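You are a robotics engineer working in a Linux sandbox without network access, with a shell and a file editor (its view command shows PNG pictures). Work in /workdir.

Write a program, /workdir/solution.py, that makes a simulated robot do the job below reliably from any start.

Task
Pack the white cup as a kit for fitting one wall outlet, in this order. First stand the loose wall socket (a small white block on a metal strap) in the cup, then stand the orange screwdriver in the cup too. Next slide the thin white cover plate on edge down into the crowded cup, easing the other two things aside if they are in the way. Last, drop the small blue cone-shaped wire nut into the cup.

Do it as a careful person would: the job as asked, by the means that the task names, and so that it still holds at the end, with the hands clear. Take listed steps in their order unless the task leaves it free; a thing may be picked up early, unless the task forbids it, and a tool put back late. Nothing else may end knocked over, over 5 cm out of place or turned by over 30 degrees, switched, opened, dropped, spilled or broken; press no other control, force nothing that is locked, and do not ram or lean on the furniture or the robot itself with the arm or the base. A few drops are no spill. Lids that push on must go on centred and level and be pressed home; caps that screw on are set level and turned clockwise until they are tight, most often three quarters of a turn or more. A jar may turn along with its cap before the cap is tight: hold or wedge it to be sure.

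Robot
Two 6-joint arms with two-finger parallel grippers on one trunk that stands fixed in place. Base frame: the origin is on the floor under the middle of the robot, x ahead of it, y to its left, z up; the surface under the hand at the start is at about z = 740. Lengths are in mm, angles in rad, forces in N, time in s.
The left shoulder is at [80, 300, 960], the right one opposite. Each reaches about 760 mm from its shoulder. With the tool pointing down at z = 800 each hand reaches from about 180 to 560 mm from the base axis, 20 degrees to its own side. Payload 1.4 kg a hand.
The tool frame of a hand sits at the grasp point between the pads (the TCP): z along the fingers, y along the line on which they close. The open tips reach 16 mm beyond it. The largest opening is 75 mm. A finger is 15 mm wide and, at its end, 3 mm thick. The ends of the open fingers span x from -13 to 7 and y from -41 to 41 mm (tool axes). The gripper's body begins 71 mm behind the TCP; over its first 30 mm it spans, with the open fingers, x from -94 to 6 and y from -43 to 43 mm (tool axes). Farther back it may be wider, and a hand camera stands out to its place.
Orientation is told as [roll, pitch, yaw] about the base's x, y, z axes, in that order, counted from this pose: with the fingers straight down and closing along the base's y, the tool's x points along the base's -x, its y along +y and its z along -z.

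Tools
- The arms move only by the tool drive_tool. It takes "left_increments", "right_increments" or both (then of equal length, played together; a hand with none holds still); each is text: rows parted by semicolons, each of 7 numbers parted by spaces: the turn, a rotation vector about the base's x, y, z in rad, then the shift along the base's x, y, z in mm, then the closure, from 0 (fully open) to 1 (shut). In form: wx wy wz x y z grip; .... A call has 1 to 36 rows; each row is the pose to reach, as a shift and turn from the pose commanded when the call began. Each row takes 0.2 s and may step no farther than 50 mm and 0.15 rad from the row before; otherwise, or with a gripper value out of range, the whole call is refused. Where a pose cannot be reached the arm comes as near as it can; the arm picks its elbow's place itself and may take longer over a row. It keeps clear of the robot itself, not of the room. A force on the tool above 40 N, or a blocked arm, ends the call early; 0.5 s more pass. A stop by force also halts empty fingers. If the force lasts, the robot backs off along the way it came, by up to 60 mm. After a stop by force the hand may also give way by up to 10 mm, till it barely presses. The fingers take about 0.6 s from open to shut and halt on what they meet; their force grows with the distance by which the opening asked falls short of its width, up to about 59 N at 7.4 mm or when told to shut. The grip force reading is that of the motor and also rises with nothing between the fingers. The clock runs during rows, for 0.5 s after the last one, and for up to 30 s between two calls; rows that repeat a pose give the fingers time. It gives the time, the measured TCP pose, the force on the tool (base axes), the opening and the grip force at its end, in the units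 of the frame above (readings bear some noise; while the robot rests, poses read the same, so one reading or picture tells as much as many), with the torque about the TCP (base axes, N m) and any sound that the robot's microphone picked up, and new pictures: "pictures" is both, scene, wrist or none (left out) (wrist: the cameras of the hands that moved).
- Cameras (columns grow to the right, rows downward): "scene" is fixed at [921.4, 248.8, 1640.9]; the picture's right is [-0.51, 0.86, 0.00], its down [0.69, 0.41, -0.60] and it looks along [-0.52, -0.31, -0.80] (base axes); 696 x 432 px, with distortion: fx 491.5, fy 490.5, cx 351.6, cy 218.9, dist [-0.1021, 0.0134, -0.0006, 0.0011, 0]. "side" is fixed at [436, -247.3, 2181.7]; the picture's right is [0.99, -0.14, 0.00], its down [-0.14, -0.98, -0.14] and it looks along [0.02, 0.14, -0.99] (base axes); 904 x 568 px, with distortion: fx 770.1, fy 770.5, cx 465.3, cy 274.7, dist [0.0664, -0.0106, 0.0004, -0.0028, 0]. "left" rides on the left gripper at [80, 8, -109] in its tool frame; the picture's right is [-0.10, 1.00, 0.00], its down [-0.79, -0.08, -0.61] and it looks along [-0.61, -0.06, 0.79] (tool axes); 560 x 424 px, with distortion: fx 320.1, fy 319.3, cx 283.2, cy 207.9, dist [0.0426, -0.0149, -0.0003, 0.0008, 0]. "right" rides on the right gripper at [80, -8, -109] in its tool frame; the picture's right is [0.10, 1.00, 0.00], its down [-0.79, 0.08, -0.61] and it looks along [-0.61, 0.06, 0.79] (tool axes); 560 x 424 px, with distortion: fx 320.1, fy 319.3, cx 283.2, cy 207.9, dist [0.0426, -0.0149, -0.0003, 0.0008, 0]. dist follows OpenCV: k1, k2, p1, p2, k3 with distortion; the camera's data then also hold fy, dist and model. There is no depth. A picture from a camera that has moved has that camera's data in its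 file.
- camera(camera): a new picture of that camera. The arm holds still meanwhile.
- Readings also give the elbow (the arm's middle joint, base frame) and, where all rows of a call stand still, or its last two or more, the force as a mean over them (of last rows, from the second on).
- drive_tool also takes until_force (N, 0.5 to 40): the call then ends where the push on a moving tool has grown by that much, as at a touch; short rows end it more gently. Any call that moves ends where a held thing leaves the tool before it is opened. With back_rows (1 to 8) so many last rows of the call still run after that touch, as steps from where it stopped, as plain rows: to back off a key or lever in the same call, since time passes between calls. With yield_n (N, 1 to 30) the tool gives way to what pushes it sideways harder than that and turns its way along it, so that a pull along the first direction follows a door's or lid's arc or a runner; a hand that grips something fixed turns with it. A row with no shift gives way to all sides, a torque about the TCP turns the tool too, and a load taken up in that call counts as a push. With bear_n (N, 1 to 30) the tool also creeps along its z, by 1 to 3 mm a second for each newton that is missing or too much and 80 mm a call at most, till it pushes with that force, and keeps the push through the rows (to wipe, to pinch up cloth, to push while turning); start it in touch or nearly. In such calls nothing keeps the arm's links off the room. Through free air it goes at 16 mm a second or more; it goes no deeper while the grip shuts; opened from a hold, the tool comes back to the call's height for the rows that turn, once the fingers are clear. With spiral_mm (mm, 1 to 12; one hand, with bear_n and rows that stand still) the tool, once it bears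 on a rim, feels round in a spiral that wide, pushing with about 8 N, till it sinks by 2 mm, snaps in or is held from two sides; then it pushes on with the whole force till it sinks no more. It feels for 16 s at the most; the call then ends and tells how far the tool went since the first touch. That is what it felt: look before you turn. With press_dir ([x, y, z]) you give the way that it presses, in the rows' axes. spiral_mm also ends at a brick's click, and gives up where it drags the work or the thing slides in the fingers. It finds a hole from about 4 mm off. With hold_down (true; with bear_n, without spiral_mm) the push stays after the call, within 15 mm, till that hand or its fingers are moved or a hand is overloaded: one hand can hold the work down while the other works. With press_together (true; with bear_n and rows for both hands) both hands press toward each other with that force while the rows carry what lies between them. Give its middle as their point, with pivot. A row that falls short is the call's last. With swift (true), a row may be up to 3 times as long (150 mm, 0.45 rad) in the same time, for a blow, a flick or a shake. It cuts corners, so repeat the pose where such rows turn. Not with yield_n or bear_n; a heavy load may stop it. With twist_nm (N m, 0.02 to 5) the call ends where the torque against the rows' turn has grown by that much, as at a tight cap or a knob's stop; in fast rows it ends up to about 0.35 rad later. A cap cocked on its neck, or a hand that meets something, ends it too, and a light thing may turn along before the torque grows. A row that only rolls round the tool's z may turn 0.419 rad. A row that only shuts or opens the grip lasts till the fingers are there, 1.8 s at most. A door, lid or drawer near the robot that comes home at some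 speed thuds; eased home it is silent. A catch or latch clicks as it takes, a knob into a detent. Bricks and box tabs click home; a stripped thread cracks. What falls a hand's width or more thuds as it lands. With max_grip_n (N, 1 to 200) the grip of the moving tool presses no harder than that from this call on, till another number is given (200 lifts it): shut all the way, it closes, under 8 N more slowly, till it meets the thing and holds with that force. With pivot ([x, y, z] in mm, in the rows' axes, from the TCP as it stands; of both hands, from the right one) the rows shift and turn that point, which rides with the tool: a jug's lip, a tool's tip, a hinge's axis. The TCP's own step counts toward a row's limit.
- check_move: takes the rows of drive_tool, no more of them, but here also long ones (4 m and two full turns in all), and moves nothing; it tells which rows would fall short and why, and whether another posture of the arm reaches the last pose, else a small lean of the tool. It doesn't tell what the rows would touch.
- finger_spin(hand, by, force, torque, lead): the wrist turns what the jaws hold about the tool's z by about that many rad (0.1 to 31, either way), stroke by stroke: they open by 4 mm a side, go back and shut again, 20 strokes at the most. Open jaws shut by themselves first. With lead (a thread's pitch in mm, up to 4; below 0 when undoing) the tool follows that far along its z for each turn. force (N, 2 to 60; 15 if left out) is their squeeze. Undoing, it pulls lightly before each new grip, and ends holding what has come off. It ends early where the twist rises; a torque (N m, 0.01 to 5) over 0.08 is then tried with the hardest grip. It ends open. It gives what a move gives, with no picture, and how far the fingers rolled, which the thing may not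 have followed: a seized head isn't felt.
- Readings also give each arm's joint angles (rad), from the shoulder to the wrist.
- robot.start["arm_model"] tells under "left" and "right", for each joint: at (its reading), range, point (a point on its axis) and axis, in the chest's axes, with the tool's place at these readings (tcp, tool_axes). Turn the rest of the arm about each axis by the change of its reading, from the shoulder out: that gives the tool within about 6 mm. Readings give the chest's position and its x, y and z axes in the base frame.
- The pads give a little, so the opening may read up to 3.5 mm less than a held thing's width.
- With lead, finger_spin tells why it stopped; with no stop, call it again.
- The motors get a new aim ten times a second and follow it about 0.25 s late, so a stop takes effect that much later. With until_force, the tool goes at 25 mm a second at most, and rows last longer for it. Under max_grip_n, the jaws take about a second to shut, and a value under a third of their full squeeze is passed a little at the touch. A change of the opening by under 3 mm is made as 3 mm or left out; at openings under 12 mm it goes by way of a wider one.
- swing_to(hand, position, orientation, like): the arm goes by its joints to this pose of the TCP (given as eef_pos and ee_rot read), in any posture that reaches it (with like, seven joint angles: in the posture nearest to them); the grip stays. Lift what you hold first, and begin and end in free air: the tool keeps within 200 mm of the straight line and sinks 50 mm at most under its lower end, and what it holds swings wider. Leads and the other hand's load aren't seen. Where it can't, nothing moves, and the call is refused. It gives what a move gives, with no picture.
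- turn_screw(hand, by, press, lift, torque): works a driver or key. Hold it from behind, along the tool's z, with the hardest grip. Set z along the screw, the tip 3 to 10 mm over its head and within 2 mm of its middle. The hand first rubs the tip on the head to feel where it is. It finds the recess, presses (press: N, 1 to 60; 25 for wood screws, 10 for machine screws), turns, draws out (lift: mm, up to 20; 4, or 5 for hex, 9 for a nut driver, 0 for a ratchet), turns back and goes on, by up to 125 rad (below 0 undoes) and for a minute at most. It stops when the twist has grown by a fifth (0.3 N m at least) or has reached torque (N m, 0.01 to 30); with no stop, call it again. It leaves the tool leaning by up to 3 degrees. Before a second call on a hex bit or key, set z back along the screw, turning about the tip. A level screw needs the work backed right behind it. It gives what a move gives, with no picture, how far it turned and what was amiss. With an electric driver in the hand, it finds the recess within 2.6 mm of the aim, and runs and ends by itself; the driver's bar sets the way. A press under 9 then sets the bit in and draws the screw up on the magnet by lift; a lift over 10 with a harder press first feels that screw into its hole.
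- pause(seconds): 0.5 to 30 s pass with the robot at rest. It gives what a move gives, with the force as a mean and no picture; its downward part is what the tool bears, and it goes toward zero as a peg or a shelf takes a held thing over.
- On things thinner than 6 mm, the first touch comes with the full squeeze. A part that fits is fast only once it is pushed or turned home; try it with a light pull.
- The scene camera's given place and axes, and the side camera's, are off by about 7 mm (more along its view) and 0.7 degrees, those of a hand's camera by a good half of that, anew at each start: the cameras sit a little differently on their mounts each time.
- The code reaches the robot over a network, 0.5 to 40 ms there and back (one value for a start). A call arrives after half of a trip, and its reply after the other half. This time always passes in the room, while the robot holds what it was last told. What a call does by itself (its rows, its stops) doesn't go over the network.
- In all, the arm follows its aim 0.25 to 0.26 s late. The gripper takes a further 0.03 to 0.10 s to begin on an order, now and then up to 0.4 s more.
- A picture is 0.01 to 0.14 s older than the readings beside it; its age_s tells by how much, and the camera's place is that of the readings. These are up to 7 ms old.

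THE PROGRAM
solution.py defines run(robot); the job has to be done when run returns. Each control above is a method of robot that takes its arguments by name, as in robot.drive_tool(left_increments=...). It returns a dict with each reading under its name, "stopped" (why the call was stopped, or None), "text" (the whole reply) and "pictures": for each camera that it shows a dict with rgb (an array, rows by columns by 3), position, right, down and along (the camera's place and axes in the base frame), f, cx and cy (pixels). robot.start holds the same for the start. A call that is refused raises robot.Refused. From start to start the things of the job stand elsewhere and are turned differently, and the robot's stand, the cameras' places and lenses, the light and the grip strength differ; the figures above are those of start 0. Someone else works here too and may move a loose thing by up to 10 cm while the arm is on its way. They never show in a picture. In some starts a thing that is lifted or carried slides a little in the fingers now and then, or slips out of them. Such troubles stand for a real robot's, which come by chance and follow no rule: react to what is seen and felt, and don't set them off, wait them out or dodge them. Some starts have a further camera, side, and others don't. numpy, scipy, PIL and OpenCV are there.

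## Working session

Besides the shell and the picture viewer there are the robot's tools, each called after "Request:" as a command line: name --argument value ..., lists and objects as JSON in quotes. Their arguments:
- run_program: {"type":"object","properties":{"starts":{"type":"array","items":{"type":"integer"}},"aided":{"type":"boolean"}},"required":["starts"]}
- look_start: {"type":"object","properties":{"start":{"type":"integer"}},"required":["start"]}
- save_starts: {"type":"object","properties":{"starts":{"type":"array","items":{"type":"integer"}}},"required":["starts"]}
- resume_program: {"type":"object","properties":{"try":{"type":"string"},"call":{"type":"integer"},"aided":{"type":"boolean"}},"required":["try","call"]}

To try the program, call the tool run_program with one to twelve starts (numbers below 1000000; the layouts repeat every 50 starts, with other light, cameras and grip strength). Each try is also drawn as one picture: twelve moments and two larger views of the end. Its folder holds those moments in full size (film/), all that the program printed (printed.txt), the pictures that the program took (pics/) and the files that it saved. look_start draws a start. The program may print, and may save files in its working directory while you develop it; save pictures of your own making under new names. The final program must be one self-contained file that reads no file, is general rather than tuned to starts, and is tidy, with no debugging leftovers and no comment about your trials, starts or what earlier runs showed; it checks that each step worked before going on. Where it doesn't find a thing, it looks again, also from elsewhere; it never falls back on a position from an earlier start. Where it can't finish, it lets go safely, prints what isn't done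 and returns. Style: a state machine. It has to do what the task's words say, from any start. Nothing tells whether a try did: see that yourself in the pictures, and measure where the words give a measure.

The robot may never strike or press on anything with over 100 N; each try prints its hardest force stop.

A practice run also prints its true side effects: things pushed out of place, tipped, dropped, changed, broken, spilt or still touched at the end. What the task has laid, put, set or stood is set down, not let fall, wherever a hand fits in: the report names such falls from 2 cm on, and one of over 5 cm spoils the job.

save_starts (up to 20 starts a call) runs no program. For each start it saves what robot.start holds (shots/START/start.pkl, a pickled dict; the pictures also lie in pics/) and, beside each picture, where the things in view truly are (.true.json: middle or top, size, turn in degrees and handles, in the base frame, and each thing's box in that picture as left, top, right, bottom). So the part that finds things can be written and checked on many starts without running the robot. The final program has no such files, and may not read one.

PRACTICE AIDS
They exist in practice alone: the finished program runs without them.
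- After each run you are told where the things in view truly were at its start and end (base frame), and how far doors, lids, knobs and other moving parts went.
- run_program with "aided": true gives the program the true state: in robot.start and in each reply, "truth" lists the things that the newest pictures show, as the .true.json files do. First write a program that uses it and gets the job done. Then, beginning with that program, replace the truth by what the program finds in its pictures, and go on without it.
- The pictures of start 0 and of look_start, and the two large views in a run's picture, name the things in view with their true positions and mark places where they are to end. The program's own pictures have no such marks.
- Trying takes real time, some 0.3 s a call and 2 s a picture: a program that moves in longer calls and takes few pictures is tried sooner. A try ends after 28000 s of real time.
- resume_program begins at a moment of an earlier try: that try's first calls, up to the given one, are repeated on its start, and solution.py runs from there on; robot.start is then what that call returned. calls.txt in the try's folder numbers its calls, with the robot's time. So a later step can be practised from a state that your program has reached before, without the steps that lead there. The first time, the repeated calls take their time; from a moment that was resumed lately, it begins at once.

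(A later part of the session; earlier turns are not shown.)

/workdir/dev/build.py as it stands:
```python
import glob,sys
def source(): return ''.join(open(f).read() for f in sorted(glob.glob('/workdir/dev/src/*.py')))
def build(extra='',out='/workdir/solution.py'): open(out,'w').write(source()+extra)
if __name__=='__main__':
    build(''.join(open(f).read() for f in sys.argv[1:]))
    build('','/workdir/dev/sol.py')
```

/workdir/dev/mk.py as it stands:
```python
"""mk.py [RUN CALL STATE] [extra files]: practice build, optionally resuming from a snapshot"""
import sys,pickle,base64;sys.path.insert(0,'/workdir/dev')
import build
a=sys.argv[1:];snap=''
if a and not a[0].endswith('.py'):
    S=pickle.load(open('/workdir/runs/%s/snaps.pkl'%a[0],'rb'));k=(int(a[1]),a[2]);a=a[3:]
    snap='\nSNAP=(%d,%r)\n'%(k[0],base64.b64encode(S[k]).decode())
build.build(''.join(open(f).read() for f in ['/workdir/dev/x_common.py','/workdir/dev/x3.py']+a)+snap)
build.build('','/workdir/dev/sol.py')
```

Request:
resume_program --try "051_start5582" --call 192 --aided true

```text
start 5582: the program ran to its end; ended at 351 s after 15 calls; force stops 0; side effects: none; picture: runs/053_start5582/film.png
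truly, at the start (base frame, mm): unfitted wall receptacle middle [539.0, 176.0, 752.0], turned 105.0 degrees; wash cup top [609.0, -64.0, 744.0], turned 119.0 degrees; cross screwdriver middle [377.0, -342.0, 755.0], turned -29.0 degrees; outlet cover plate middle [391.0, -4.0, 743.0], turned 97.0 degrees; wire nut middle [518.0, 42.0, 752.0], turned 65.0 degrees; flagging tape middle [460.0, -190.0, 755.0], turned -90.0 degrees; pendulum lock middle [539.0, -390.0, 787.0], turned to -0.0 degrees (shut 0.0, open 44.0); laser level switch middle [574.0, -389.0, 841.0], turned to -0.0 degrees (shut 0.0, open 44.0); laser level middle [580.0, -400.0, 787.0], turned -75.0 degrees; wire nut middle [654.0, 374.0, 755.0], turned -97.0 degrees; stud finder middle [420.0, -580.0, 756.0], turned 70.0 degrees; wire nut middle [682.0, 342.0, 755.0], turned -87.0 degrees; wire nut middle [654.0, 469.0, 755.0], turned -180.0 degrees; stud finder switch middle [405.0, -620.0, 778.0], turned to -0.0 degrees (shut 0.0, open 44.0); brush cup middle [609.0, -64.0, 795.0], turned 119.0 degrees; wire nut middle [710.0, 311.0, 755.0], turned -171.0 degrees
truly, at the end (base frame, mm): unfitted wall receptacle middle [636.0, -81.0, 796.0], turned -130.0 degrees; wash cup top [619.0, -67.0, 744.0], turned 116.0 degrees; cross screwdriver middle [617.0, -84.0, 833.0], turned 57.0 degrees; outlet cover plate middle [611.0, -63.0, 801.0], turned -121.0 degrees; brush cup middle [619.0, -67.0, 795.0], turned 116.0 degrees; laser level switch middle [574.0, -389.0, 841.0], turned to -0.0 degrees (shut 0.0, open 44.0); pendulum lock middle [539.0, -390.0, 787.0], turned to -0.0 degrees (shut 0.0, open 44.0); flagging tape middle [460.0, -190.0, 755.0], turned -90.0 degrees; stud finder middle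 [420.0, -580.0, 756.0], turned 70.0 degrees; water jug cap middle [850.0, -200.0, 993.0], turned -60.0 degrees; voltage pen switch middle [759.0, -27.0, 767.0], turned to -0.0 degrees (shut 0.0, open 44.0); laser level middle [580.0, -400.0, 787.0], turned -75.0 degrees; stud finder switch middle [405.0, -620.0, 778.0], turned to -0.0 degrees (shut 0.0, open 44.0); voltage pen middle [813.0, -18.0, 751.0], turned 10.0 degrees; water jug middle [855.0, -209.0, 869.0], turned -60.0 degrees; electrical box middle [580.0, -580.0, 775.0], turned -40.0 degrees
truly, parts that move: pendulum lock turns from 0 (shut) to 44 (open) degrees: -0 at the start, -0 to -0 on the way, -0 at the end; laser level switch turns from 0 (shut) to 44 (open) degrees: -0 at the start, -0 to -0 on the way, -0 at the end; stud finder switch turns from 0 (shut) to 44 (open) degrees: -0 at the start, -0 to -0 on the way, -0 at the end; voltage pen switch turns from 0 (shut) to 44 (open) degrees: -0 at the start, -0 to -0 on the way, -0 at the end; print button slides from 0 (shut) to 3 (open) mm: -0 at the start, -0 to -0 on the way, -0 at the end; label dial turns from 0 (shut) to 120 (open) degrees: 0 at the start, 0 to 0 on the way, 0 at the end
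0 left [('wash cup', [619.0, -67.0, 744.0]), ('wire nut', [614.0, -38.0, 758.0]), ('brush cup', [619.0, -67.0, 795.0])]
0 right [('wash cup', [619.0, -67.0, 744.0]), ('wire nut', [614.0, -38.0, 758.0]), ('brush cup', [619.0, -67.0, 795.0])]
0 scene [('wash cup', [619.0, -67.0, 744.0]), ('wire nut', [614.0, -38.0, 758.0]), ('brush cup', [619.0, -67.0, 795.0])]
0 side [('wash cup', [619.0, -67.0, 744.0]), ('brush cup', [619.0, -67.0, 795.0])]
1 left [('wash cup', [619.0, -67.0, 744.0]), ('brush cup', [619.0, -67.0, 795.0])]
1 right [('wash cup', [619.0, -67.0, 744.0]), ('brush cup', [619.0, -67.0, 795.0])]
1 scene [('wash cup', [619.0, -67.0, 744.0]), ('brush cup', [619.0, -67.0, 795.0])]
1 side [('wash cup', [619.0, -67.0, 744.0]), ('brush cup', [619.0, -67.0, 795.0])]
2 left [('wash cup', [619.0, -67.0, 744.0]), ('brush cup', [619.0, -67.0, 795.0])]
2 right [('wash cup', [619.0, -67.0, 744.0]), ('brush cup', [619.0, -67.0, 795.0])]
2 scene [('wash cup', [619.0, -67.0, 744.0]), ('brush cup', [619.0, -67.0, 795.0])]
2 side [('wash cup', [619.0, -67.0, 744.0]), ('brush cup', [619.0, -67.0, 795.0])]
```

```bash
cd /workdir && cp dev/final_051.py solution.py
```

```text
(no output)
```

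Request:
run_program --starts '[5613,5652,5705,5777,5826,5894,5915,5986,6017,6090]'

```text
start 5613: the program ran to its end; ended at 274 s after 141 calls; force stops 0; side effects: none; picture: runs/054_start5613/film.png
truly, at the start (base frame, mm): unfitted wall receptacle middle [391.0, 567.0, 752.0], turned 35.0 degrees; wash cup top [476.0, 349.0, 744.0], turned 10.0 degrees; cross screwdriver middle [321.0, -116.0, 755.0], turned 82.0 degrees; outlet cover plate middle [331.0, 221.0, 743.0], turned -38.0 degrees; wire nut middle [441.0, 256.0, 752.0], turned -122.0 degrees; pendulum lock middle [489.0, -340.0, 787.0], turned to -0.0 degrees (shut 0.0, open 44.0); laser level switch middle [524.0, -339.0, 841.0], turned to -0.0 degrees (shut 0.0, open 44.0); laser level middle [530.0, -350.0, 787.0], turned -75.0 degrees; stud finder middle [370.0, -530.0, 756.0], turned 70.0 degrees; electrical box middle [530.0, -530.0, 775.0], turned -40.0 degrees; stud finder switch middle [355.0, -570.0, 778.0], turned to -0.0 degrees (shut 0.0, open 44.0); flagging tape middle [410.0, 67.0, 755.0], turned -90.0 degrees; brush cup middle [476.0, 349.0, 795.0], turned 10.0 degrees; nine-volt battery middle [600.0, 600.0, 748.0], turned -77.0 degrees; water jug middle [805.0, -159.0, 869.0], turned -60.0 degrees; water jug cap middle [800.0, -150.0, 993.0], turned -60.0 degrees
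truly, at the end (base frame, mm): unfitted wall receptacle middle [502.0, 352.0, 796.0], turned -85.0 degrees; wash cup top [480.0, 350.0, 744.0], turned 9.0 degrees; cross screwdriver middle [488.0, 365.0, 832.0], turned -93.0 degrees; outlet cover plate middle [331.0, 221.0, 743.0], turned -38.0 degrees; wire nut middle [441.0, 256.0, 752.0], turned -122.0 degrees; laser level switch middle [524.0, -339.0, 841.0], turned to -0.0 degrees (shut 0.0, open 44.0); brush cup middle [480.0, 350.0, 795.0], turned 9.0 degrees; pendulum lock middle [489.0, -340.0, 787.0], turned to -0.0 degrees (shut 0.0, open 44.0); stud finder middle [370.0, -530.0, 756.0], turned 70.0 degrees; stud finder switch middle [355.0, -570.0, 778.0], turned to -0.0 degrees (shut 0.0, open 44.0); laser level middle [530.0, -350.0, 787.0], turned -75.0 degrees; electrical box middle [530.0, -530.0, 775.0], turned -40.0 degrees; wire nut middle [604.0, 424.0, 755.0], turned -97.0 degrees; flagging tape middle [410.0, 67.0, 755.0], turned -90.0 degrees; wire nut middle [632.0, 392.0, 755.0], turned -87.0 degrees; wire nut middle [604.0, 519.0, 755.0], turned -180.0 degrees
truly, parts that move: pendulum lock turns from 0 (shut) to 44 (open) degrees: -0 at the start, -0 to -0 on the way, -0 at the end; laser level switch turns from 0 (shut) to 44 (open) degrees: -0 at the start, -0 to -0 on the way, -0 at the end; stud finder switch turns from 0 (shut) to 44 (open) degrees: -0 at the start, -0 to -0 on the way, -0 at the end; battery cover turns from 0 (shut) to 110 (open) degrees: -0 at the start, -0 to -0 on the way, -0 at the end; voltage pen switch turns from 0 (shut) to 44 (open) degrees: -0 at the start, -0 to -0 on the way, -0 at the end
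Setback: the screwdriver is not seen where it was
Setback: the left arm fell short of a pose
Setback: the left arm fell short of a pose
Setback: the left arm fell short of a pose
Setback: the left arm fell short of a pose
Setback: the left arm fell short of a pose
Setback: the left arm fell short of a pose
Setback: the left arm fell short of a pose
Setback: the left arm fell short of a pose
Setback: the left arm fell short of a pose
Setback: the left arm fell short of a pose
Setback: the left arm fell short of a pose
Setback: the left arm fell short of a pose
Setback: the left arm fell short of a pose
Setback: the left arm fell short of a pose
Setback: the left arm fell short of a pose
Setback: the left arm fell short of a pose
Setback: the left arm fell short of a pose
Setback: the left arm fell short of a pose
Not seen to be packed: plate, nut

start 5652: the program ran to its end; ended at 358 s after 212 calls; force stops 0; side effects: none; picture: runs/054_start5652/film.png
truly, at the start (base frame, mm): unfitted wall receptacle middle [488.0, 303.0, 752.0], turned -125.0 degrees; wash cup top [612.0, 130.0, 744.0], turned 167.0 degrees; cross screwdriver middle [392.0, -214.0, 755.0], turned 161.0 degrees; outlet cover plate middle [397.0, 82.0, 743.0], turned -108.0 degrees; wire nut middle [469.0, 193.0, 752.0], turned 18.0 degrees; pendulum lock middle [539.0, -340.0, 787.0], turned to -0.0 degrees (shut 0.0, open 44.0); laser level switch middle [574.0, -339.0, 841.0], turned to -0.0 degrees (shut 0.0, open 44.0); laser level middle [580.0, -350.0, 787.0], turned -75.0 degrees; stud finder middle [420.0, -530.0, 756.0], turned 70.0 degrees; brush cup middle [612.0, 130.0, 795.0], turned 167.0 degrees; stud finder switch middle [405.0, -570.0, 778.0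], turned to -0.0 degrees (shut 0.0, open 44.0); flagging tape middle [460.0, -45.0, 755.0], turned -90.0 degrees; wire nut middle [654.0, 424.0, 755.0], turned -97.0 degrees; electrical box middle [580.0, -530.0, 775.0], turned -40.0 degrees; wire nut middle [682.0, 392.0, 755.0], turned -87.0 degrees; wire nut middle [710.0, 361.0, 755.0], turned -171.0 degrees
truly, at the end (base frame, mm): unfitted wall receptacle middle [643.0, 123.0, 796.0], turned -105.0 degrees; wash cup top [621.0, 128.0, 744.0], turned 170.0 degrees; cross screwdriver middle [634.0, 141.0, 833.0], turned -109.0 degrees; outlet cover plate middle [610.0, 133.0, 801.0], turned -112.0 degrees; wire nut middle [605.0, 145.0, 750.0], turned 114.0 degrees; laser level switch middle [574.0, -339.0, 841.0], turned to -0.0 degrees (shut 0.0, open 44.0); pendulum lock middle [539.0, -340.0, 787.0], turned to -0.0 degrees (shut 0.0, open 44.0); stud finder middle [420.0, -530.0, 756.0], turned 70.0 degrees; stud finder switch middle [405.0, -570.0, 778.0], turned to -0.0 degrees (shut 0.0, open 44.0); laser level middle [580.0, -350.0, 787.0], turned -75.0 degrees; electrical box middle [580.0, -530.0, 775.0], turned -40.0 degrees; flagging tape middle [460.0, -45.0, 755.0], turned -90.0 degrees; wire nut middle [654.0, 424.0, 755.0], turned -97.0 degrees
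truly, parts that move: pendulum lock turns from 0 (shut) to 44 (open) degrees: -0 at the start, -0 to -0 on the way, -0 at the end; laser level switch turns from 0 (shut) to 44 (open) degrees: -0 at the start, -0 to -0 on the way, -0 at the end; stud finder switch turns from 0 (shut) to 44 (open) degrees: -0 at the start, -0 to -0 on the way, -0 at the end; voltage pen switch turns from 0 (shut) to 44 (open) degrees: -0 at the start, -0 to -0 on the way, -0 at the end; print button slides from 0 (shut) to 3 (open) mm: -0 at the start, -0 to -0 on the way, -0 at the end; label dial turns from 0 (shut) to 120 (open) degrees: 0 at the start, 0 to 0 on the way, 0 at the end
Setback: the plate slipped out of the left hand
The cup is packed.

start 5705: the program ran to its end; ended at 338 s after 194 calls; force stops 0; side effects: none; picture: runs/054_start5705/film.png
truly, at the start (base frame, mm): unfitted wall receptacle middle [514.0, 179.0, 752.0], turned -67.0 degrees; cross screwdriver middle [448.0, -369.0, 755.0], turned 77.0 degrees; outlet cover plate middle [366.0, 3.0, 743.0], turned -63.0 degrees; wire nut middle [457.0, 17.0, 752.0], turned 71.0 degrees; flagging tape middle [460.0, -190.0, 755.0], turned -90.0 degrees; pendulum lock middle [539.0, -390.0, 787.0], turned to -0.0 degrees (shut 0.0, open 44.0); laser level switch middle [574.0, -389.0, 841.0], turned to -0.0 degrees (shut 0.0, open 44.0); laser level middle [580.0, -400.0, 787.0], turned -75.0 degrees; wire nut middle [654.0, 374.0, 755.0], turned -97.0 degrees; stud finder middle [420.0, -580.0, 756.0], turned 70.0 degrees; brush cup middle [580.0, 70.0, 795.0], turned -165.0 degrees; wire nut middle [682.0, 342.0, 755.0], turned -87.0 degrees; wire nut middle [654.0, 469.0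, 755.0], turned -180.0 degrees; stud finder switch middle [405.0, -620.0, 778.0], turned to -0.0 degrees (shut 0.0, open 44.0); wire nut middle [710.0, 311.0, 755.0], turned -171.0 degrees; wire nut middle [682.0, 438.0, 755.0], turned -175.0 degrees
truly, at the end (base frame, mm): unfitted wall receptacle middle [602.0, 56.0, 796.0], turned -116.0 degrees; wash cup top [583.0, 67.0, 744.0], turned -161.0 degrees; cross screwdriver middle [601.0, 77.0, 832.0], turned -118.0 degrees; outlet cover plate middle [572.0, 73.0, 801.0], turned -120.0 degrees; wire nut middle [569.0, 39.0, 784.0], turned 121.0 degrees; laser level switch middle [574.0, -389.0, 841.0], turned to -0.0 degrees (shut 0.0, open 44.0); pendulum lock middle [539.0, -390.0, 787.0], turned to -0.0 degrees (shut 0.0, open 44.0); flagging tape middle [460.0, -190.0, 755.0], turned -90.0 degrees; stud finder middle [420.0, -580.0, 756.0], turned 70.0 degrees; laser level middle [580.0, -400.0, 787.0], turned -75.0 degrees; stud finder switch middle [405.0, -620.0, 778.0], turned to -0.0 degrees (shut 0.0, open 44.0); electrical box middle [580.0, -580.0, 775.0], turned -40.0 degrees; wire nut middle [654.0, 374.0, 755.0], turned -97.0 degrees; wire nut middle [654.0, 469.0, 755.0], turned -180.0 degrees
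truly, parts that move: pendulum lock turns from 0 (shut) to 44 (open) degrees: -0 at the start, -0 to -0 on the way, -0 at the end; laser level switch turns from 0 (shut) to 44 (open) degrees: -0 at the start, -0 to -0 on the way, -0 at the end; stud finder switch turns from 0 (shut) to 44 (open) degrees: -0 at the start, -0 to -0 on the way, -0 at the end; voltage pen switch turns from 0 (shut) to 44 (open) degrees: -0 at the start, -0 to -0 on the way, -0 at the end; print button slides from 0 (shut) to 3 (open) mm: -0 at the start, -0 to -0 on the way, -0 at the end; label dial turns from 0 (shut) to 120 (open) degrees: 0 at the start, 0 to 0 on the way, 0 at the end
The cup is packed.

start 5777: the program ran to its end; ended at 362 s after 205 calls; force stops 0; side effects: none; picture: runs/054_start5777/film.png
truly, at the start (base frame, mm): unfitted wall receptacle middle [339.0, 69.0, 752.0], turned -109.0 degrees; wash cup top [625.0, -124.0, 744.0], turned 64.0 degrees; cross screwdriver middle [393.0, -353.0, 755.0], turned -168.0 degrees; outlet cover plate middle [356.0, -87.0, 743.0], turned -6.0 degrees; wire nut middle [387.0, 165.0, 752.0], turned 116.0 degrees; flagging tape middle [460.0, -220.0, 755.0], turned -90.0 degrees; laser level switch middle [574.0, -389.0, 841.0], turned to -0.0 degrees (shut 0.0, open 44.0); laser level middle [580.0, -400.0, 787.0], turned -75.0 degrees; wire nut middle [654.0, 374.0, 755.0], turned -97.0 degrees; brush cup middle [625.0, -124.0, 795.0], turned 64.0 degrees; stud finder middle [420.0, -580.0, 756.0], turned 70.0 degrees; wire nut middle [682.0, 342.0, 755.0], turned -87.0 degrees; stud finder switch middle [405.0, -620.0, 778.0], turned to -0.0 degrees (shut 0.0, open 44.0); wire nut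 middle [654.0, 469.0, 755.0], turned -180.0 degrees; wire nut middle [710.0, 311.0, 755.0], turned -171.0 degrees; wire nut middle [682.0, 438.0, 755.0], turned -175.0 degrees
truly, at the end (base frame, mm): unfitted wall receptacle middle [646.0, -140.0, 795.0], turned -129.0 degrees; wash cup top [629.0, -127.0, 744.0], turned 64.0 degrees; cross screwdriver middle [647.0, -120.0, 833.0], turned -130.0 degrees; outlet cover plate middle [619.0, -118.0, 801.0], turned -130.0 degrees; wire nut middle [613.0, -150.0, 784.0], turned 64.0 degrees; laser level switch middle [574.0, -389.0, 841.0], turned to -0.0 degrees (shut 0.0, open 44.0); pendulum lock middle [539.0, -390.0, 787.0], turned to -0.0 degrees (shut 0.0, open 44.0); flagging tape middle [460.0, -220.0, 755.0], turned -90.0 degrees; stud finder middle [420.0, -580.0, 756.0], turned 70.0 degrees; laser level middle [580.0, -400.0, 787.0], turned -75.0 degrees; stud finder switch middle [405.0, -620.0, 778.0], turned to -0.0 degrees (shut 0.0, open 44.0); electrical box middle [580.0, -580.0, 775.0], turned -40.0 degrees; wire nut middle [654.0, 374.0, 755.0], turned -97.0 degrees; wire nut middle [654.0, 469.0, 755.0], turned -180.0 degrees
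truly, parts that move: laser level switch turns from 0 (shut) to 44 (open) degrees: -0 at the start, -0 to -0 on the way, -0 at the end; stud finder switch turns from 0 (shut) to 44 (open) degrees: -0 at the start, -0 to -0 on the way, -0 at the end; pendulum lock turns from 0 (shut) to 44 (open) degrees: -0 at the start, -0 to -0 on the way, -0 at the end; voltage pen switch turns from 0 (shut) to 44 (open) degrees: -0 at the start, -0 to -0 on the way, -0 at the end; print button slides from 0 (shut) to 3 (open) mm: -0 at the start, -0 to -0 on the way, -0 at the end; label dial turns from 0 (shut) to 120 (open) degrees: 0 at the start, 0 to 0 on the way, 0 at the end
The cup is packed.

start 5826: the program ran to its end; ended at 374 s after 201 calls; force stops 0; side effects: none; picture: runs/054_start5826/film.png
truly, at the start (base frame, mm): unfitted wall receptacle middle [450.0, 314.0, 752.0], turned 120.0 degrees; wash cup top [674.0, -34.0, 744.0], turned 158.0 degrees; cross screwdriver middle [421.0, -300.0, 755.0], turned -138.0 degrees; outlet cover plate middle [419.0, -84.0, 743.0], turned 177.0 degrees; wire nut middle [428.0, 121.0, 752.0], turned -19.0 degrees; pendulum lock middle [589.0, -390.0, 787.0], turned to -0.0 degrees (shut 0.0, open 44.0); laser level switch middle [624.0, -389.0, 841.0], turned to -0.0 degrees (shut 0.0, open 44.0); flagging tape middle [544.0, -140.0, 755.0], turned -90.0 degrees; laser level middle [630.0, -400.0, 787.0], turned -75.0 degrees; stud finder middle [470.0, -580.0, 756.0], turned 70.0 degrees; stud finder switch middle [455.0, -620.0, 778.0], turned to -0.0 degrees (shut 0.0, open 44.0); wire nut middle [704.0, 374.0, 755.0], turned -97.0 degrees; wire nut middle [732.0, 342.0, 755.0], turned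 -87.0 degrees; wire nut middle [704.0, 469.0, 755.0], turned -180.0 degrees; electrical box middle [630.0, -580.0, 775.0], turned -40.0 degrees; wire nut middle [732.0, 438.0, 755.0], turned -175.0 degrees
truly, at the end (base frame, mm): unfitted wall receptacle middle [689.0, -50.0, 796.0], turned -129.0 degrees; wash cup top [674.0, -35.0, 744.0], turned 159.0 degrees; cross screwdriver middle [692.0, -28.0, 833.0], turned -125.0 degrees; outlet cover plate middle [668.0, -32.0, 807.0], turned -120.0 degrees; wire nut middle [652.0, -31.0, 756.0], turned -16.0 degrees; pendulum lock middle [589.0, -390.0, 787.0], turned to -0.0 degrees (shut 0.0, open 44.0); laser level switch middle [624.0, -389.0, 841.0], turned to -0.0 degrees (shut 0.0, open 44.0); stud finder middle [470.0, -580.0, 756.0], turned 70.0 degrees; stud finder switch middle [455.0, -620.0, 778.0], turned to -0.0 degrees (shut 0.0, open 44.0); laser level middle [630.0, -400.0, 787.0], turned -75.0 degrees; flagging tape middle [544.0, -140.0, 755.0], turned -90.0 degrees
truly, parts that move: pendulum lock turns from 0 (shut) to 44 (open) degrees: -0 at the start, -0 to -0 on the way, -0 at the end; laser level switch turns from 0 (shut) to 44 (open) degrees: -0 at the start, -0 to -0 on the way, -0 at the end; stud finder switch turns from 0 (shut) to 44 (open) degrees: -0 at the start, -0 to -0 on the way, -0 at the end; voltage pen switch turns from 0 (shut) to 44 (open) degrees: -0 at the start, -0 to -0 on the way, -0 at the end; print button slides from 0 (shut) to 3 (open) mm: -0 at the start, -0 to -0 on the way, -0 at the end; label dial turns from 0 (shut) to 120 (open) degrees: 0 at the start, 0 to 0 on the way, 0 at the end; label printer switch turns from 0 (shut) to 44 (open) degrees: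 0 at the start, 0 to 0 on the way, 0 at the end
Setback: the plate is not seen where it was
The cup is packed.

start 5894: the program ran to its end; ended at 329 s after 179 calls; force stops 0; side effects: none; picture: runs/054_start5894/film.png
truly, at the start (base frame, mm): unfitted wall receptacle middle [483.0, 490.0, 752.0], turned -3.0 degrees; wash cup top [638.0, 156.0, 744.0], turned 80.0 degrees; cross screwdriver middle [477.0, -174.0, 755.0], turned 114.0 degrees; outlet cover plate middle [392.0, 275.0, 743.0], turned -31.0 degrees; wire nut middle [529.0, 415.0, 752.0], turned -160.0 degrees; laser level middle [580.0, -400.0, 787.0], turned -75.0 degrees; stud finder middle [420.0, -580.0, 756.0], turned 70.0 degrees; stud finder switch middle [405.0, -620.0, 778.0], turned to -0.0 degrees (shut 0.0, open 44.0); electrical box middle [580.0, -580.0, 775.0], turned -40.0 degrees; flagging tape middle [460.0, 37.0, 755.0], turned -90.0 degrees; nine-volt battery middle [650.0, 550.0, 748.0], turned -77.0 degrees
truly, at the end (base frame, mm): unfitted wall receptacle middle [662.0, 147.0, 796.0], turned 72.0 degrees; wash cup top [641.0, 154.0, 744.0], turned 83.0 degrees; cross screwdriver middle [655.0, 168.0, 832.0], turned -108.0 degrees; outlet cover plate middle [629.0, 158.0, 801.0], turned 72.0 degrees; wire nut middle [631.0, 130.0, 791.0], turned -75.0 degrees; laser level switch middle [574.0, -389.0, 841.0], turned to -0.0 degrees (shut 0.0, open 44.0); pendulum lock middle [539.0, -390.0, 787.0], turned to -0.0 degrees (shut 0.0, open 44.0); stud finder middle [420.0, -580.0, 756.0], turned 70.0 degrees; laser level middle [580.0, -400.0, 787.0], turned -75.0 degrees; stud finder switch middle [405.0, -620.0, 778.0], turned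 to -0.0 degrees (shut 0.0, open 44.0); electrical box middle [580.0, -580.0, 775.0], turned -40.0 degrees; wire nut middle [654.0, 374.0, 755.0], turned -97.0 degrees; flagging tape middle [460.0, 37.0, 755.0], turned -90.0 degrees; wire nut middle [654.0, 469.0, 755.0], turned -180.0 degrees
truly, parts that move: stud finder switch turns from 0 (shut) to 44 (open) degrees: -0 at the start, -0 to -0 on the way, -0 at the end; laser level switch turns from 0 (shut) to 44 (open) degrees: -0 at the start, -0 to -0 on the way, -0 at the end; pendulum lock turns from 0 (shut) to 44 (open) degrees: -0 at the start, -0 to -0 on the way, -0 at the end; voltage pen switch turns from 0 (shut) to 44 (open) degrees: -0 at the start, -0 to -0 on the way, -0 at the end; battery cover turns from 0 (shut) to 110 (open) degrees: -0 at the start, -0 to -0 on the way, -0 at the end; label dial turns from 0 (shut) to 120 (open) degrees: 0 at the start, 0 to 0 on the way, 0 at the end; print button slides from 0 (shut) to 3 (open) mm: -0 at the start, -0 to -0 on the way, -0 at the end
The cup is packed.

start 5915: the program ran to its end; ended at 296 s after 174 calls; force stops 0; side effects: none; picture: runs/054_start5915/film.png
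truly, at the start (base frame, mm): unfitted wall receptacle middle [423.0, 449.0, 752.0], turned -8.0 degrees; wash cup top [601.0, 232.0, 744.0], turned -56.0 degrees; cross screwdriver middle [453.0, -271.0, 755.0], turned -66.0 degrees; outlet cover plate middle [421.0, 221.0, 743.0], turned -44.0 degrees; wire nut middle [379.0, 329.0, 752.0], turned 17.0 degrees; brush cup middle [601.0, 232.0, 795.0], turned -56.0 degrees; laser level switch middle [624.0, -439.0, 841.0], turned to -0.0 degrees (shut 0.0, open 44.0); laser level middle [630.0, -450.0, 787.0], turned -75.0 degrees; wire nut middle [704.0, 324.0, 755.0], turned -97.0 degrees; flagging tape middle [510.0, 0.0, 755.0], turned -90.0 degrees; wire nut middle [704.0, 419.0, 755.0], turned -180.0 degrees; stud finder middle [470.0, -630.0, 756.0], turned 70.0 degrees; wire nut middle [732.0, 292.0, 755.0], turned -87.0 degrees; wire nut middle [732.0, 388.0, 755.0], turned -175.0 degrees; wire nut middle [732.0, 419.0, 755.0], turned -88.0 degrees; nine-volt battery middle [700.0, 500.0, 748.0], turned -77.0 degrees
truly, at the end (base frame, mm): unfitted wall receptacle middle [625.0, 224.0, 795.0], turned -105.0 degrees; cross screwdriver middle [617.0, 244.0, 833.0], turned -98.0 degrees; outlet cover plate middle [593.0, 231.0, 801.0], turned 80.0 degrees; wire nut middle [600.0, 200.0, 781.0], turned -115.0 degrees; pendulum lock middle [589.0, -440.0, 787.0], turned to -0.0 degrees (shut 0.0, open 44.0); laser level switch middle [624.0, -439.0, 841.0], turned to -0.0 degrees (shut 0.0, open 44.0); stud finder middle [470.0, -630.0, 756.0], turned 70.0 degrees; brush cup middle [605.0, 229.0, 795.0], turned -52.0 degrees; laser level middle [630.0, -450.0, 787.0], turned -75.0 degrees; stud finder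 switch middle [455.0, -670.0, 778.0], turned to -0.0 degrees (shut 0.0, open 44.0)
truly, parts that move: laser level switch turns from 0 (shut) to 44 (open) degrees: -0 at the start, -0 to -0 on the way, -0 at the end; stud finder switch turns from 0 (shut) to 44 (open) degrees: -0 at the start, -0 to -0 on the way, -0 at the end; pendulum lock turns from 0 (shut) to 44 (open) degrees: -0 at the start, -0 to -0 on the way, -0 at the end; battery cover turns from 0 (shut) to 110 (open) degrees: -0 at the start, -0 to -0 on the way, -0 at the end; detector test button slides from 0 (shut) to 3 (open) mm: -0 at the start, -0 to -0 on the way, -0 at the end; voltage pen switch turns from 0 (shut) to 44 (open) degrees: -0 at the start, -0 to -0 on the way, -0 at the end
The cup is packed.

start 5986: the program ran to its end; ended at 370 s after 205 calls; force stops 0; side effects: none; picture: runs/054_start5986/film.png
truly, at the start (base frame, mm): unfitted wall receptacle middle [482.0, 450.0, 752.0], turned 130.0 degrees; wash cup top [482.0, 147.0, 744.0], turned 179.0 degrees; cross screwdriver middle [338.0, -37.0, 755.0], turned -109.0 degrees; outlet cover plate middle [356.0, 124.0, 743.0], turned -79.0 degrees; wire nut middle [372.0, 216.0, 752.0], turned 110.0 degrees; pendulum lock middle [539.0, -390.0, 787.0], turned to -0.0 degrees (shut 0.0, open 44.0); laser level middle [580.0, -400.0, 787.0], turned -75.0 degrees; stud finder middle [420.0, -580.0, 756.0], turned 70.0 degrees; flagging tape middle [460.0, 11.0, 755.0], turned -90.0 degrees; electrical box middle [580.0, -580.0, 775.0], turned -40.0 degrees; nine-volt battery middle [650.0, 550.0, 748.0], turned -77.0 degrees
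truly, at the end (base frame, mm): unfitted wall receptacle middle [508.0, 135.0, 796.0], turned 68.0 degrees; cross screwdriver middle [502.0, 155.0, 833.0], turned -112.0 degrees; outlet cover plate middle [480.0, 146.0, 801.0], turned -111.0 degrees; wire nut middle [473.0, 163.0, 750.0], turned 116.0 degrees; laser level switch middle [574.0, -389.0, 841.0], turned to -0.0 degrees (shut 0.0, open 44.0); pendulum lock middle [539.0, -390.0, 787.0], turned to -0.0 degrees (shut 0.0, open 44.0); stud finder middle [420.0, -580.0, 756.0], turned 70.0 degrees; laser level middle [580.0, -400.0, 787.0], turned -75.0 degrees; stud finder switch middle [405.0, -620.0, 778.0], turned to -0.0 degrees (shut 0.0, open 44.0); brush cup middle [487.0, 144.0, 795.0], turned -177.0 degrees; electrical box middle [580.0, -580.0, 775.0], turned -40.0 degrees; wire nut middle [654.0, 374.0, 755.0], turned -97.0 degrees; wire nut middle [654.0, 469.0, 755.0], turned -180.0 degrees
truly, parts that move: pendulum lock turns from 0 (shut) to 44 (open) degrees: -0 at the start, -0 to -0 on the way, -0 at the end; stud finder switch turns from 0 (shut) to 44 (open) degrees: -0 at the start, -0 to -0 on the way, -0 at the end; voltage pen switch turns from 0 (shut) to 44 (open) degrees: -0 at the start, -0 to -0 on the way, -0 at the end; battery cover turns from 0 (shut) to 110 (open) degrees: -0 at the start, -0 to -0 on the way, -0 at the end; laser level switch turns from 0 (shut) to 44 (open) degrees: -0 at the start, -0 to -0 on the way, -0 at the end
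Setback: the socket slipped out of the left hand
The cup is packed.

start 6017: the program ran to its end; ended at 342 s after 197 calls; force stops 0; side effects: none; picture: runs/054_start6017/film.png
truly, at the start (base frame, mm): unfitted wall receptacle middle [450.0, 227.0, 752.0], turned 65.0 degrees; wash cup top [485.0, -8.0, 744.0], turned 118.0 degrees; cross screwdriver middle [345.0, -298.0, 755.0], turned 97.0 degrees; outlet cover plate middle [315.0, 95.0, 743.0], turned 76.0 degrees; wire nut middle [466.0, 106.0, 752.0], turned 54.0 degrees; laser level switch middle [524.0, -389.0, 841.0], turned to -0.0 degrees (shut 0.0, open 44.0); laser level middle [530.0, -400.0, 787.0], turned -75.0 degrees; flagging tape middle [475.0, -140.0, 755.0], turned -90.0 degrees; wire nut middle [604.0, 374.0, 755.0], turned -97.0 degrees; wire nut middle [632.0, 342.0, 755.0], turned -87.0 degrees; wire nut middle [660.0, 311.0, 755.0], turned -171.0 degrees; parts tray middle [660.0, 390.0, 754.0], turned -90.0 degrees; stud finder middle [370.0, -580.0, 756.0], turned 70.0 degrees; brush cup middle [485.0, -8.0, 795.0], turned 118.0 degrees; wire nut middle [688.0, 342.0, 755.0], turned 7.0 degrees; electrical box middle [530.0, -580.0, 775.0], turned -40.0 degrees
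truly, at the end (base frame, mm): unfitted wall receptacle middle [511.0, -27.0, 796.0], turned -128.0 degrees; wash cup top [493.0, -13.0, 744.0], turned 116.0 degrees; cross screwdriver middle [490.0, -31.0, 833.0], turned 51.0 degrees; outlet cover plate middle [482.0, -6.0, 801.0], turned 54.0 degrees; wire nut middle [518.0, 0.0, 756.0], turned 106.0 degrees; laser level switch middle [524.0, -389.0, 841.0], turned to -0.0 degrees (shut 0.0, open 44.0); pendulum lock middle [489.0, -390.0, 787.0], turned to -0.0 degrees (shut 0.0, open 44.0); laser level middle [530.0, -400.0, 787.0], turned -75.0 degrees; stud finder middle [370.0, -580.0, 756.0], turned 70.0 degrees; stud finder switch middle [355.0, -620.0, 778.0], turned to -0.0 degrees (shut 0.0, open 44.0); flagging tape middle [475.0, -140.0, 755.0], turned -90.0 degrees; electrical box middle [530.0, -580.0, 775.0], turned -40.0 degrees; wire nut middle [604.0, 374.0, 755.0], turned -97.0 degrees; wire nut middle [604.0, 469.0, 755.0], turned -180.0 degrees; wire nut middle [632.0, 342.0, 755.0], turned -87.0 degrees; wire nut middle [632.0, 438.0, 755.0], turned -175.0 degrees
truly, parts that move: laser level switch turns from 0 (shut) to 44 (open) degrees: -0 at the start, -0 to -0 on the way, -0 at the end; stud finder switch turns from 0 (shut) to 44 (open) degrees: -0 at the start, -0 to -0 on the way, -0 at the end; voltage pen switch turns from 0 (shut) to 44 (open) degrees: -0 at the start, -0 to -0 on the way, -0 at the end; pendulum lock turns from 0 (shut) to 44 (open) degrees: -0 at the start, -0 to -0 on the way, -0 at the end; print button slides from 0 (shut) to 3 (open) mm: -0 at the start, -0 to -0 on the way, -0 at the end
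The cup is packed.

start 6090: the program ran to its end; ended at 411 s after 229 calls; force stops 0; side effects: none; picture: runs/054_start6090/film.png
truly, at the start (base frame, mm): unfitted wall receptacle middle [556.0, 185.0, 752.0], turned 52.0 degrees; wash cup top [649.0, -63.0, 744.0], turned 159.0 degrees; cross screwdriver middle [377.0, -385.0, 755.0], turned 33.0 degrees; outlet cover plate middle [504.0, 31.0, 743.0], turned -58.0 degrees; wire nut middle [603.0, 71.0, 752.0], turned -16.0 degrees; laser level switch middle [574.0, -389.0, 841.0], turned to -0.0 degrees (shut 0.0, open 44.0); laser level middle [580.0, -400.0, 787.0], turned -75.0 degrees; flagging tape middle [510.0, -140.0, 755.0], turned -90.0 degrees; wire nut middle [654.0, 374.0, 755.0], turned -97.0 degrees; stud finder middle [420.0, -580.0, 756.0], turned 70.0 degrees; wire nut middle [682.0, 342.0, 755.0], turned -87.0 degrees; stud finder switch middle [405.0, -620.0, 778.0], turned to -0.0 degrees (shut 0.0, open 44.0); wire nut middle [654.0, 469.0, 755.0], turned -180.0 degrees; wire nut middle [710.0, 311.0, 755.0], turned -171.0 degrees; wire nut middle [682.0, 438.0, 755.0], turned -175.0 degrees; electrical box middle [580.0, -580.0, 775.0], turned -40.0 degrees
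truly, at the end (base frame, mm): unfitted wall receptacle middle [672.0, -68.0, 795.0], turned -124.0 degrees; wash cup top [654.0, -61.0, 744.0], turned 156.0 degrees; cross screwdriver middle [654.0, -80.0, 833.0], turned 59.0 degrees; outlet cover plate middle [642.0, -56.0, 801.0], turned 65.0 degrees; laser level switch middle [574.0, -389.0, 841.0], turned to -0.0 degrees (shut 0.0, open 44.0); pendulum lock middle [539.0, -390.0, 787.0], turned to -0.0 degrees (shut 0.0, open 44.0); stud finder middle [420.0, -580.0, 756.0], turned 70.0 degrees; laser level middle [580.0, -400.0, 787.0], turned -75.0 degrees; stud finder switch middle [405.0, -620.0, 778.0], turned to -0.0 degrees (shut 0.0, open 44.0); flagging tape middle [510.0, -140.0, 755.0], turned -90.0 degrees; electrical box middle [580.0, -580.0, 775.0], turned -40.0 degrees; wire nut middle [654.0, 374.0, 755.0], turned -97.0 degrees; wire nut middle [654.0, 469.0, 755.0], turned -180.0 degrees
truly, parts that move: laser level switch turns from 0 (shut) to 44 (open) degrees: -0 at the start, -0 to -0 on the way, -0 at the end; stud finder switch turns from 0 (shut) to 44 (open) degrees: -0 at the start, -0 to -0 on the way, -0 at the end; pendulum lock turns from 0 (shut) to 44 (open) degrees: -0 at the start, -0 to -0 on the way, -0 at the end; voltage pen switch turns from 0 (shut) to 44 (open) degrees: -0 at the start, -0 to -0 on the way, -0 at the end; print button slides from 0 (shut) to 3 (open) mm: -0 at the start, -0 to -0 on the way, -0 at the end; label dial turns from 0 (shut) to 120 (open) degrees: 0 at the start, 0 to 0 on the way, 0 at the end; label printer switch turns from 0 (shut) to 44 (open) degrees: 0 at the start, 0 to 0 on the way, 0 at the end
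Setback: no hand can get at the socket
Setback: the socket is not seen where it was
The cup is packed.
```

```bash
cd /workdir && python3 dev/mk.py && sed -n 84,110p runs/054_start5613/calls.txt
```

```text
84 180.9 s drive_tool
85 183.5 s drive_tool
86 187.8 s drive_tool
87 187.8 s camera
88 190.5 s drive_tool
89 192.5 s drive_tool
90 193.2 s swing_to
91 195.3 s drive_tool
92 197.3 s drive_tool
93 198.1 s swing_to
94 200.0 s drive_tool
95 201.9 s drive_tool
96 202.7 s swing_to
97 204.7 s drive_tool
98 206.7 s drive_tool
99 207.4 s swing_to
100 209.5 s drive_tool
101 211.5 s drive_tool
102 212.3 s swing_to
103 214.4 s drive_tool
104 216.3 s drive_tool
105 217.1 s swing_to
106 219.0 s drive_tool
107 220.9 s drive_tool
108 221.7 s swing_to
109 223.8 s drive_tool
110 225.8 s drive_tool
```

Request:
run_program --starts '[5613,6090,5826]' --aided true

```text
start 5613: the program ran to its end; ended at 267 s after 137 calls; force stops 0; side effects: none; picture: runs/055_start5613/film.png
truly, at the start (base frame, mm): unfitted wall receptacle middle [391.0, 567.0, 752.0], turned 35.0 degrees; wash cup top [476.0, 349.0, 744.0], turned 10.0 degrees; cross screwdriver middle [321.0, -116.0, 755.0], turned 82.0 degrees; outlet cover plate middle [331.0, 221.0, 743.0], turned -38.0 degrees; wire nut middle [441.0, 256.0, 752.0], turned -122.0 degrees; pendulum lock middle [489.0, -340.0, 787.0], turned to -0.0 degrees (shut 0.0, open 44.0); laser level switch middle [524.0, -339.0, 841.0], turned to -0.0 degrees (shut 0.0, open 44.0); laser level middle [530.0, -350.0, 787.0], turned -75.0 degrees; stud finder middle [370.0, -530.0, 756.0], turned 70.0 degrees; electrical box middle [530.0, -530.0, 775.0], turned -40.0 degrees; stud finder switch middle [355.0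, -570.0, 778.0], turned to -0.0 degrees (shut 0.0, open 44.0); flagging tape middle [410.0, 67.0, 755.0], turned -90.0 degrees; brush cup middle [476.0, 349.0, 795.0], turned 10.0 degrees; nine-volt battery middle [600.0, 600.0, 748.0], turned -77.0 degrees; water jug middle [805.0, -159.0, 869.0], turned -60.0 degrees; water jug cap middle [800.0, -150.0, 993.0], turned -60.0 degrees
truly, at the end (base frame, mm): unfitted wall receptacle middle [501.0, 352.0, 796.0], turned -85.0 degrees; wash cup top [478.0, 350.0, 744.0], turned 9.0 degrees; cross screwdriver middle [486.0, 366.0, 832.0], turned -93.0 degrees; outlet cover plate middle [331.0, 221.0, 743.0], turned -38.0 degrees; wire nut middle [441.0, 256.0, 752.0], turned -122.0 degrees; laser level switch middle [524.0, -339.0, 841.0], turned to -0.0 degrees (shut 0.0, open 44.0); brush cup middle [478.0, 350.0, 795.0], turned 9.0 degrees; pendulum lock middle [489.0, -340.0, 787.0], turned to -0.0 degrees (shut 0.0, open 44.0); stud finder middle [370.0, -530.0, 756.0], turned 70.0 degrees; stud finder switch middle [355.0, -570.0, 778.0], turned to -0.0 degrees (shut 0.0, open 44.0); laser level middle [530.0, -350.0, 787.0], turned -75.0 degrees; electrical box middle [530.0, -530.0, 775.0], turned -40.0 degrees; wire nut middle [604.0, 424.0, 755.0], turned -97.0 degrees; flagging tape middle [410.0, 67.0, 755.0], turned -90.0 degrees; wire nut middle [632.0, 392.0, 755.0], turned -87.0 degrees; wire nut middle [604.0, 519.0, 755.0], turned -180.0 degrees
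truly, parts that move: pendulum lock turns from 0 (shut) to 44 (open) degrees: -0 at the start, -0 to -0 on the way, -0 at the end; laser level switch turns from 0 (shut) to 44 (open) degrees: -0 at the start, -0 to -0 on the way, -0 at the end; stud finder switch turns from 0 (shut) to 44 (open) degrees: -0 at the start, -0 to -0 on the way, -0 at the end; battery cover turns from 0 (shut) to 110 (open) degrees: -0 at the start, -0 to -0 on the way, -0 at the end; voltage pen switch turns from 0 (shut) to 44 (open) degrees: -0 at the start, -0 to -0 on the way, -0 at the end
Setback: the left arm fell short of a pose
Setback: the left arm fell short of a pose
Setback: the left arm fell short of a pose
Setback: the left arm fell short of a pose
Setback: the left arm fell short of a pose
Setback: the left arm fell short of a pose
Setback: the left arm fell short of a pose
Setback: the left arm fell short of a pose
Setback: the left arm fell short of a pose
Setback: the left arm fell short of a pose
Setback: the left arm fell short of a pose
Setback: the left arm fell short of a pose
Setback: the left arm fell short of a pose
Setback: the left arm fell short of a pose
Setback: the left arm fell short of a pose
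Setback: the left arm fell short of a pose
Setback: the left arm fell short of a pose
Setback: the left arm fell short of a pose
Setback: the left arm fell short of a pose

start 6090: the program ran to its end; ended at 303 s after 182 calls; force stops 0; side effects: none; picture: runs/055_start6090/film.png
truly, at the start (base frame, mm): unfitted wall receptacle middle [556.0, 185.0, 752.0], turned 52.0 degrees; wash cup top [649.0, -63.0, 744.0], turned 159.0 degrees; cross screwdriver middle [377.0, -385.0, 755.0], turned 33.0 degrees; outlet cover plate middle [504.0, 31.0, 743.0], turned -58.0 degrees; wire nut middle [603.0, 71.0, 752.0], turned -16.0 degrees; laser level switch middle [574.0, -389.0, 841.0], turned to -0.0 degrees (shut 0.0, open 44.0); laser level middle [580.0, -400.0, 787.0], turned -75.0 degrees; flagging tape middle [510.0, -140.0, 755.0], turned -90.0 degrees; wire nut middle [654.0, 374.0, 755.0], turned -97.0 degrees; stud finder middle [420.0, -580.0, 756.0], turned 70.0 degrees; wire nut middle [682.0, 342.0, 755.0], turned -87.0 degrees; stud finder switch middle [405.0, -620.0, 778.0], turned to -0.0 degrees (shut 0.0, open 44.0); wire nut middle [654.0, 469.0, 755.0], turned -180.0 degrees; wire nut middle [710.0, 311.0, 755.0], turned -171.0 degrees; wire nut middle [682.0, 438.0, 755.0], turned -175.0 degrees; electrical box middle [580.0, -580.0, 775.0], turned -40.0 degrees
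truly, at the end (base frame, mm): unfitted wall receptacle middle [674.0, -67.0, 795.0], turned 66.0 degrees; wash cup top [654.0, -61.0, 744.0], turned 156.0 degrees; cross screwdriver middle [655.0, -79.0, 833.0], turned 61.0 degrees; outlet cover plate middle [644.0, -56.0, 801.0], turned 68.0 degrees; wire nut middle [661.0, -50.0, 826.0], turned -14.0 degrees; laser level switch middle [574.0, -389.0, 841.0], turned to -0.0 degrees (shut 0.0, open 44.0); pendulum lock middle [539.0, -390.0, 787.0], turned to -0.0 degrees (shut 0.0, open 44.0); stud finder middle [420.0, -580.0, 756.0], turned 70.0 degrees; laser level middle [580.0, -400.0, 787.0], turned -75.0 degrees; stud finder switch middle [405.0, -620.0, 778.0], turned to -0.0 degrees (shut 0.0, open 44.0); flagging tape middle [510.0, -140.0, 755.0], turned -90.0 degrees; electrical box middle [580.0, -580.0, 775.0], turned -40.0 degrees; wire nut middle [654.0, 374.0, 755.0], turned -97.0 degrees; wire nut middle [654.0, 469.0, 755.0], turned -180.0 degrees
truly, parts that move: laser level switch turns from 0 (shut) to 44 (open) degrees: -0 at the start, -0 to -0 on the way, -0 at the end; stud finder switch turns from 0 (shut) to 44 (open) degrees: -0 at the start, -0 to -0 on the way, -0 at the end; pendulum lock turns from 0 (shut) to 44 (open) degrees: -0 at the start, -0 to -0 on the way, -0 at the end; voltage pen switch turns from 0 (shut) to 44 (open) degrees: -0 at the start, -0 to -0 on the way, -0 at the end; print button slides from 0 (shut) to 3 (open) mm: -0 at the start, -0 to -0 on the way, -0 at the end; label dial turns from 0 (shut) to 120 (open) degrees: 0 at the start, 0 to 0 on the way, 0 at the end; label printer switch turns from 0 (shut) to 44 (open) degrees: 0 at the start, 0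 to 0 on the way, 0 at the end
The cup is packed.

start 5826: the program ran to its end; ended at 358 s after 199 calls; force stops 0; side effects: none; picture: runs/055_start5826/film.png
truly, at the start (base frame, mm): unfitted wall receptacle middle [450.0, 314.0, 752.0], turned 120.0 degrees; wash cup top [674.0, -34.0, 744.0], turned 158.0 degrees; cross screwdriver middle [421.0, -300.0, 755.0], turned -138.0 degrees; outlet cover plate middle [419.0, -84.0, 743.0], turned 177.0 degrees; wire nut middle [428.0, 121.0, 752.0], turned -19.0 degrees; pendulum lock middle [589.0, -390.0, 787.0], turned to -0.0 degrees (shut 0.0, open 44.0); laser level switch middle [624.0, -389.0, 841.0], turned to -0.0 degrees (shut 0.0, open 44.0); flagging tape middle [544.0, -140.0, 755.0], turned -90.0 degrees; laser level middle [630.0, -400.0, 787.0], turned -75.0 degrees; stud finder middle [470.0, -580.0, 756.0], turned 70.0 degrees; stud finder switch middle [455.0, -620.0, 778.0], turned to -0.0 degrees (shut 0.0, open 44.0); wire nut middle [704.0, 374.0, 755.0], turned -97.0 degrees; wire nut middle [732.0, 342.0, 755.0], turned -87.0 degrees; wire nut middle [704.0, 469.0, 755.0], turned -180.0 degrees; electrical box middle [630.0, -580.0, 775.0], turned -40.0 degrees; wire nut middle [732.0, 438.0, 755.0], turned -175.0 degrees
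truly, at the end (base frame, mm): unfitted wall receptacle middle [693.0, -51.0, 796.0], turned -129.0 degrees; wash cup top [676.0, -37.0, 744.0], turned 160.0 degrees; cross screwdriver middle [693.0, -29.0, 833.0], turned -123.0 degrees; outlet cover plate middle [669.0, -34.0, 806.0], turned -119.0 degrees; wire nut middle [654.0, -34.0, 756.0], turned -19.0 degrees; pendulum lock middle [589.0, -390.0, 787.0], turned to -0.0 degrees (shut 0.0, open 44.0); laser level switch middle [624.0, -389.0, 841.0], turned to -0.0 degrees (shut 0.0, open 44.0); stud finder middle [470.0, -580.0, 756.0], turned 70.0 degrees; stud finder switch middle [455.0, -620.0, 778.0], turned to -0.0 degrees (shut 0.0, open 44.0); laser level middle [630.0, -400.0, 787.0], turned -75.0 degrees; flagging tape middle [544.0, -140.0, 755.0], turned -90.0 degrees
truly, parts that move: pendulum lock turns from 0 (shut) to 44 (open) degrees: -0 at the start, -0 to -0 on the way, -0 at the end; laser level switch turns from 0 (shut) to 44 (open) degrees: -0 at the start, -0 to -0 on the way, -0 at the end; stud finder switch turns from 0 (shut) to 44 (open) degrees: -0 at the start, -0 to -0 on the way, -0 at the end; voltage pen switch turns from 0 (shut) to 44 (open) degrees: -0 at the start, -0 to -0 on the way, -0 at the end; print button slides from 0 (shut) to 3 (open) mm: -0 at the start, -0 to -0 on the way, -0 at the end; label dial turns from 0 (shut) to 120 (open) degrees: 0 at the start, 0 to 0 on the way, 0 at the end; label printer switch turns from 0 (shut) to 44 (open) degrees: 0 at the start, 0 to 0 on the way, 0 at the end
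The cup is packed.
```

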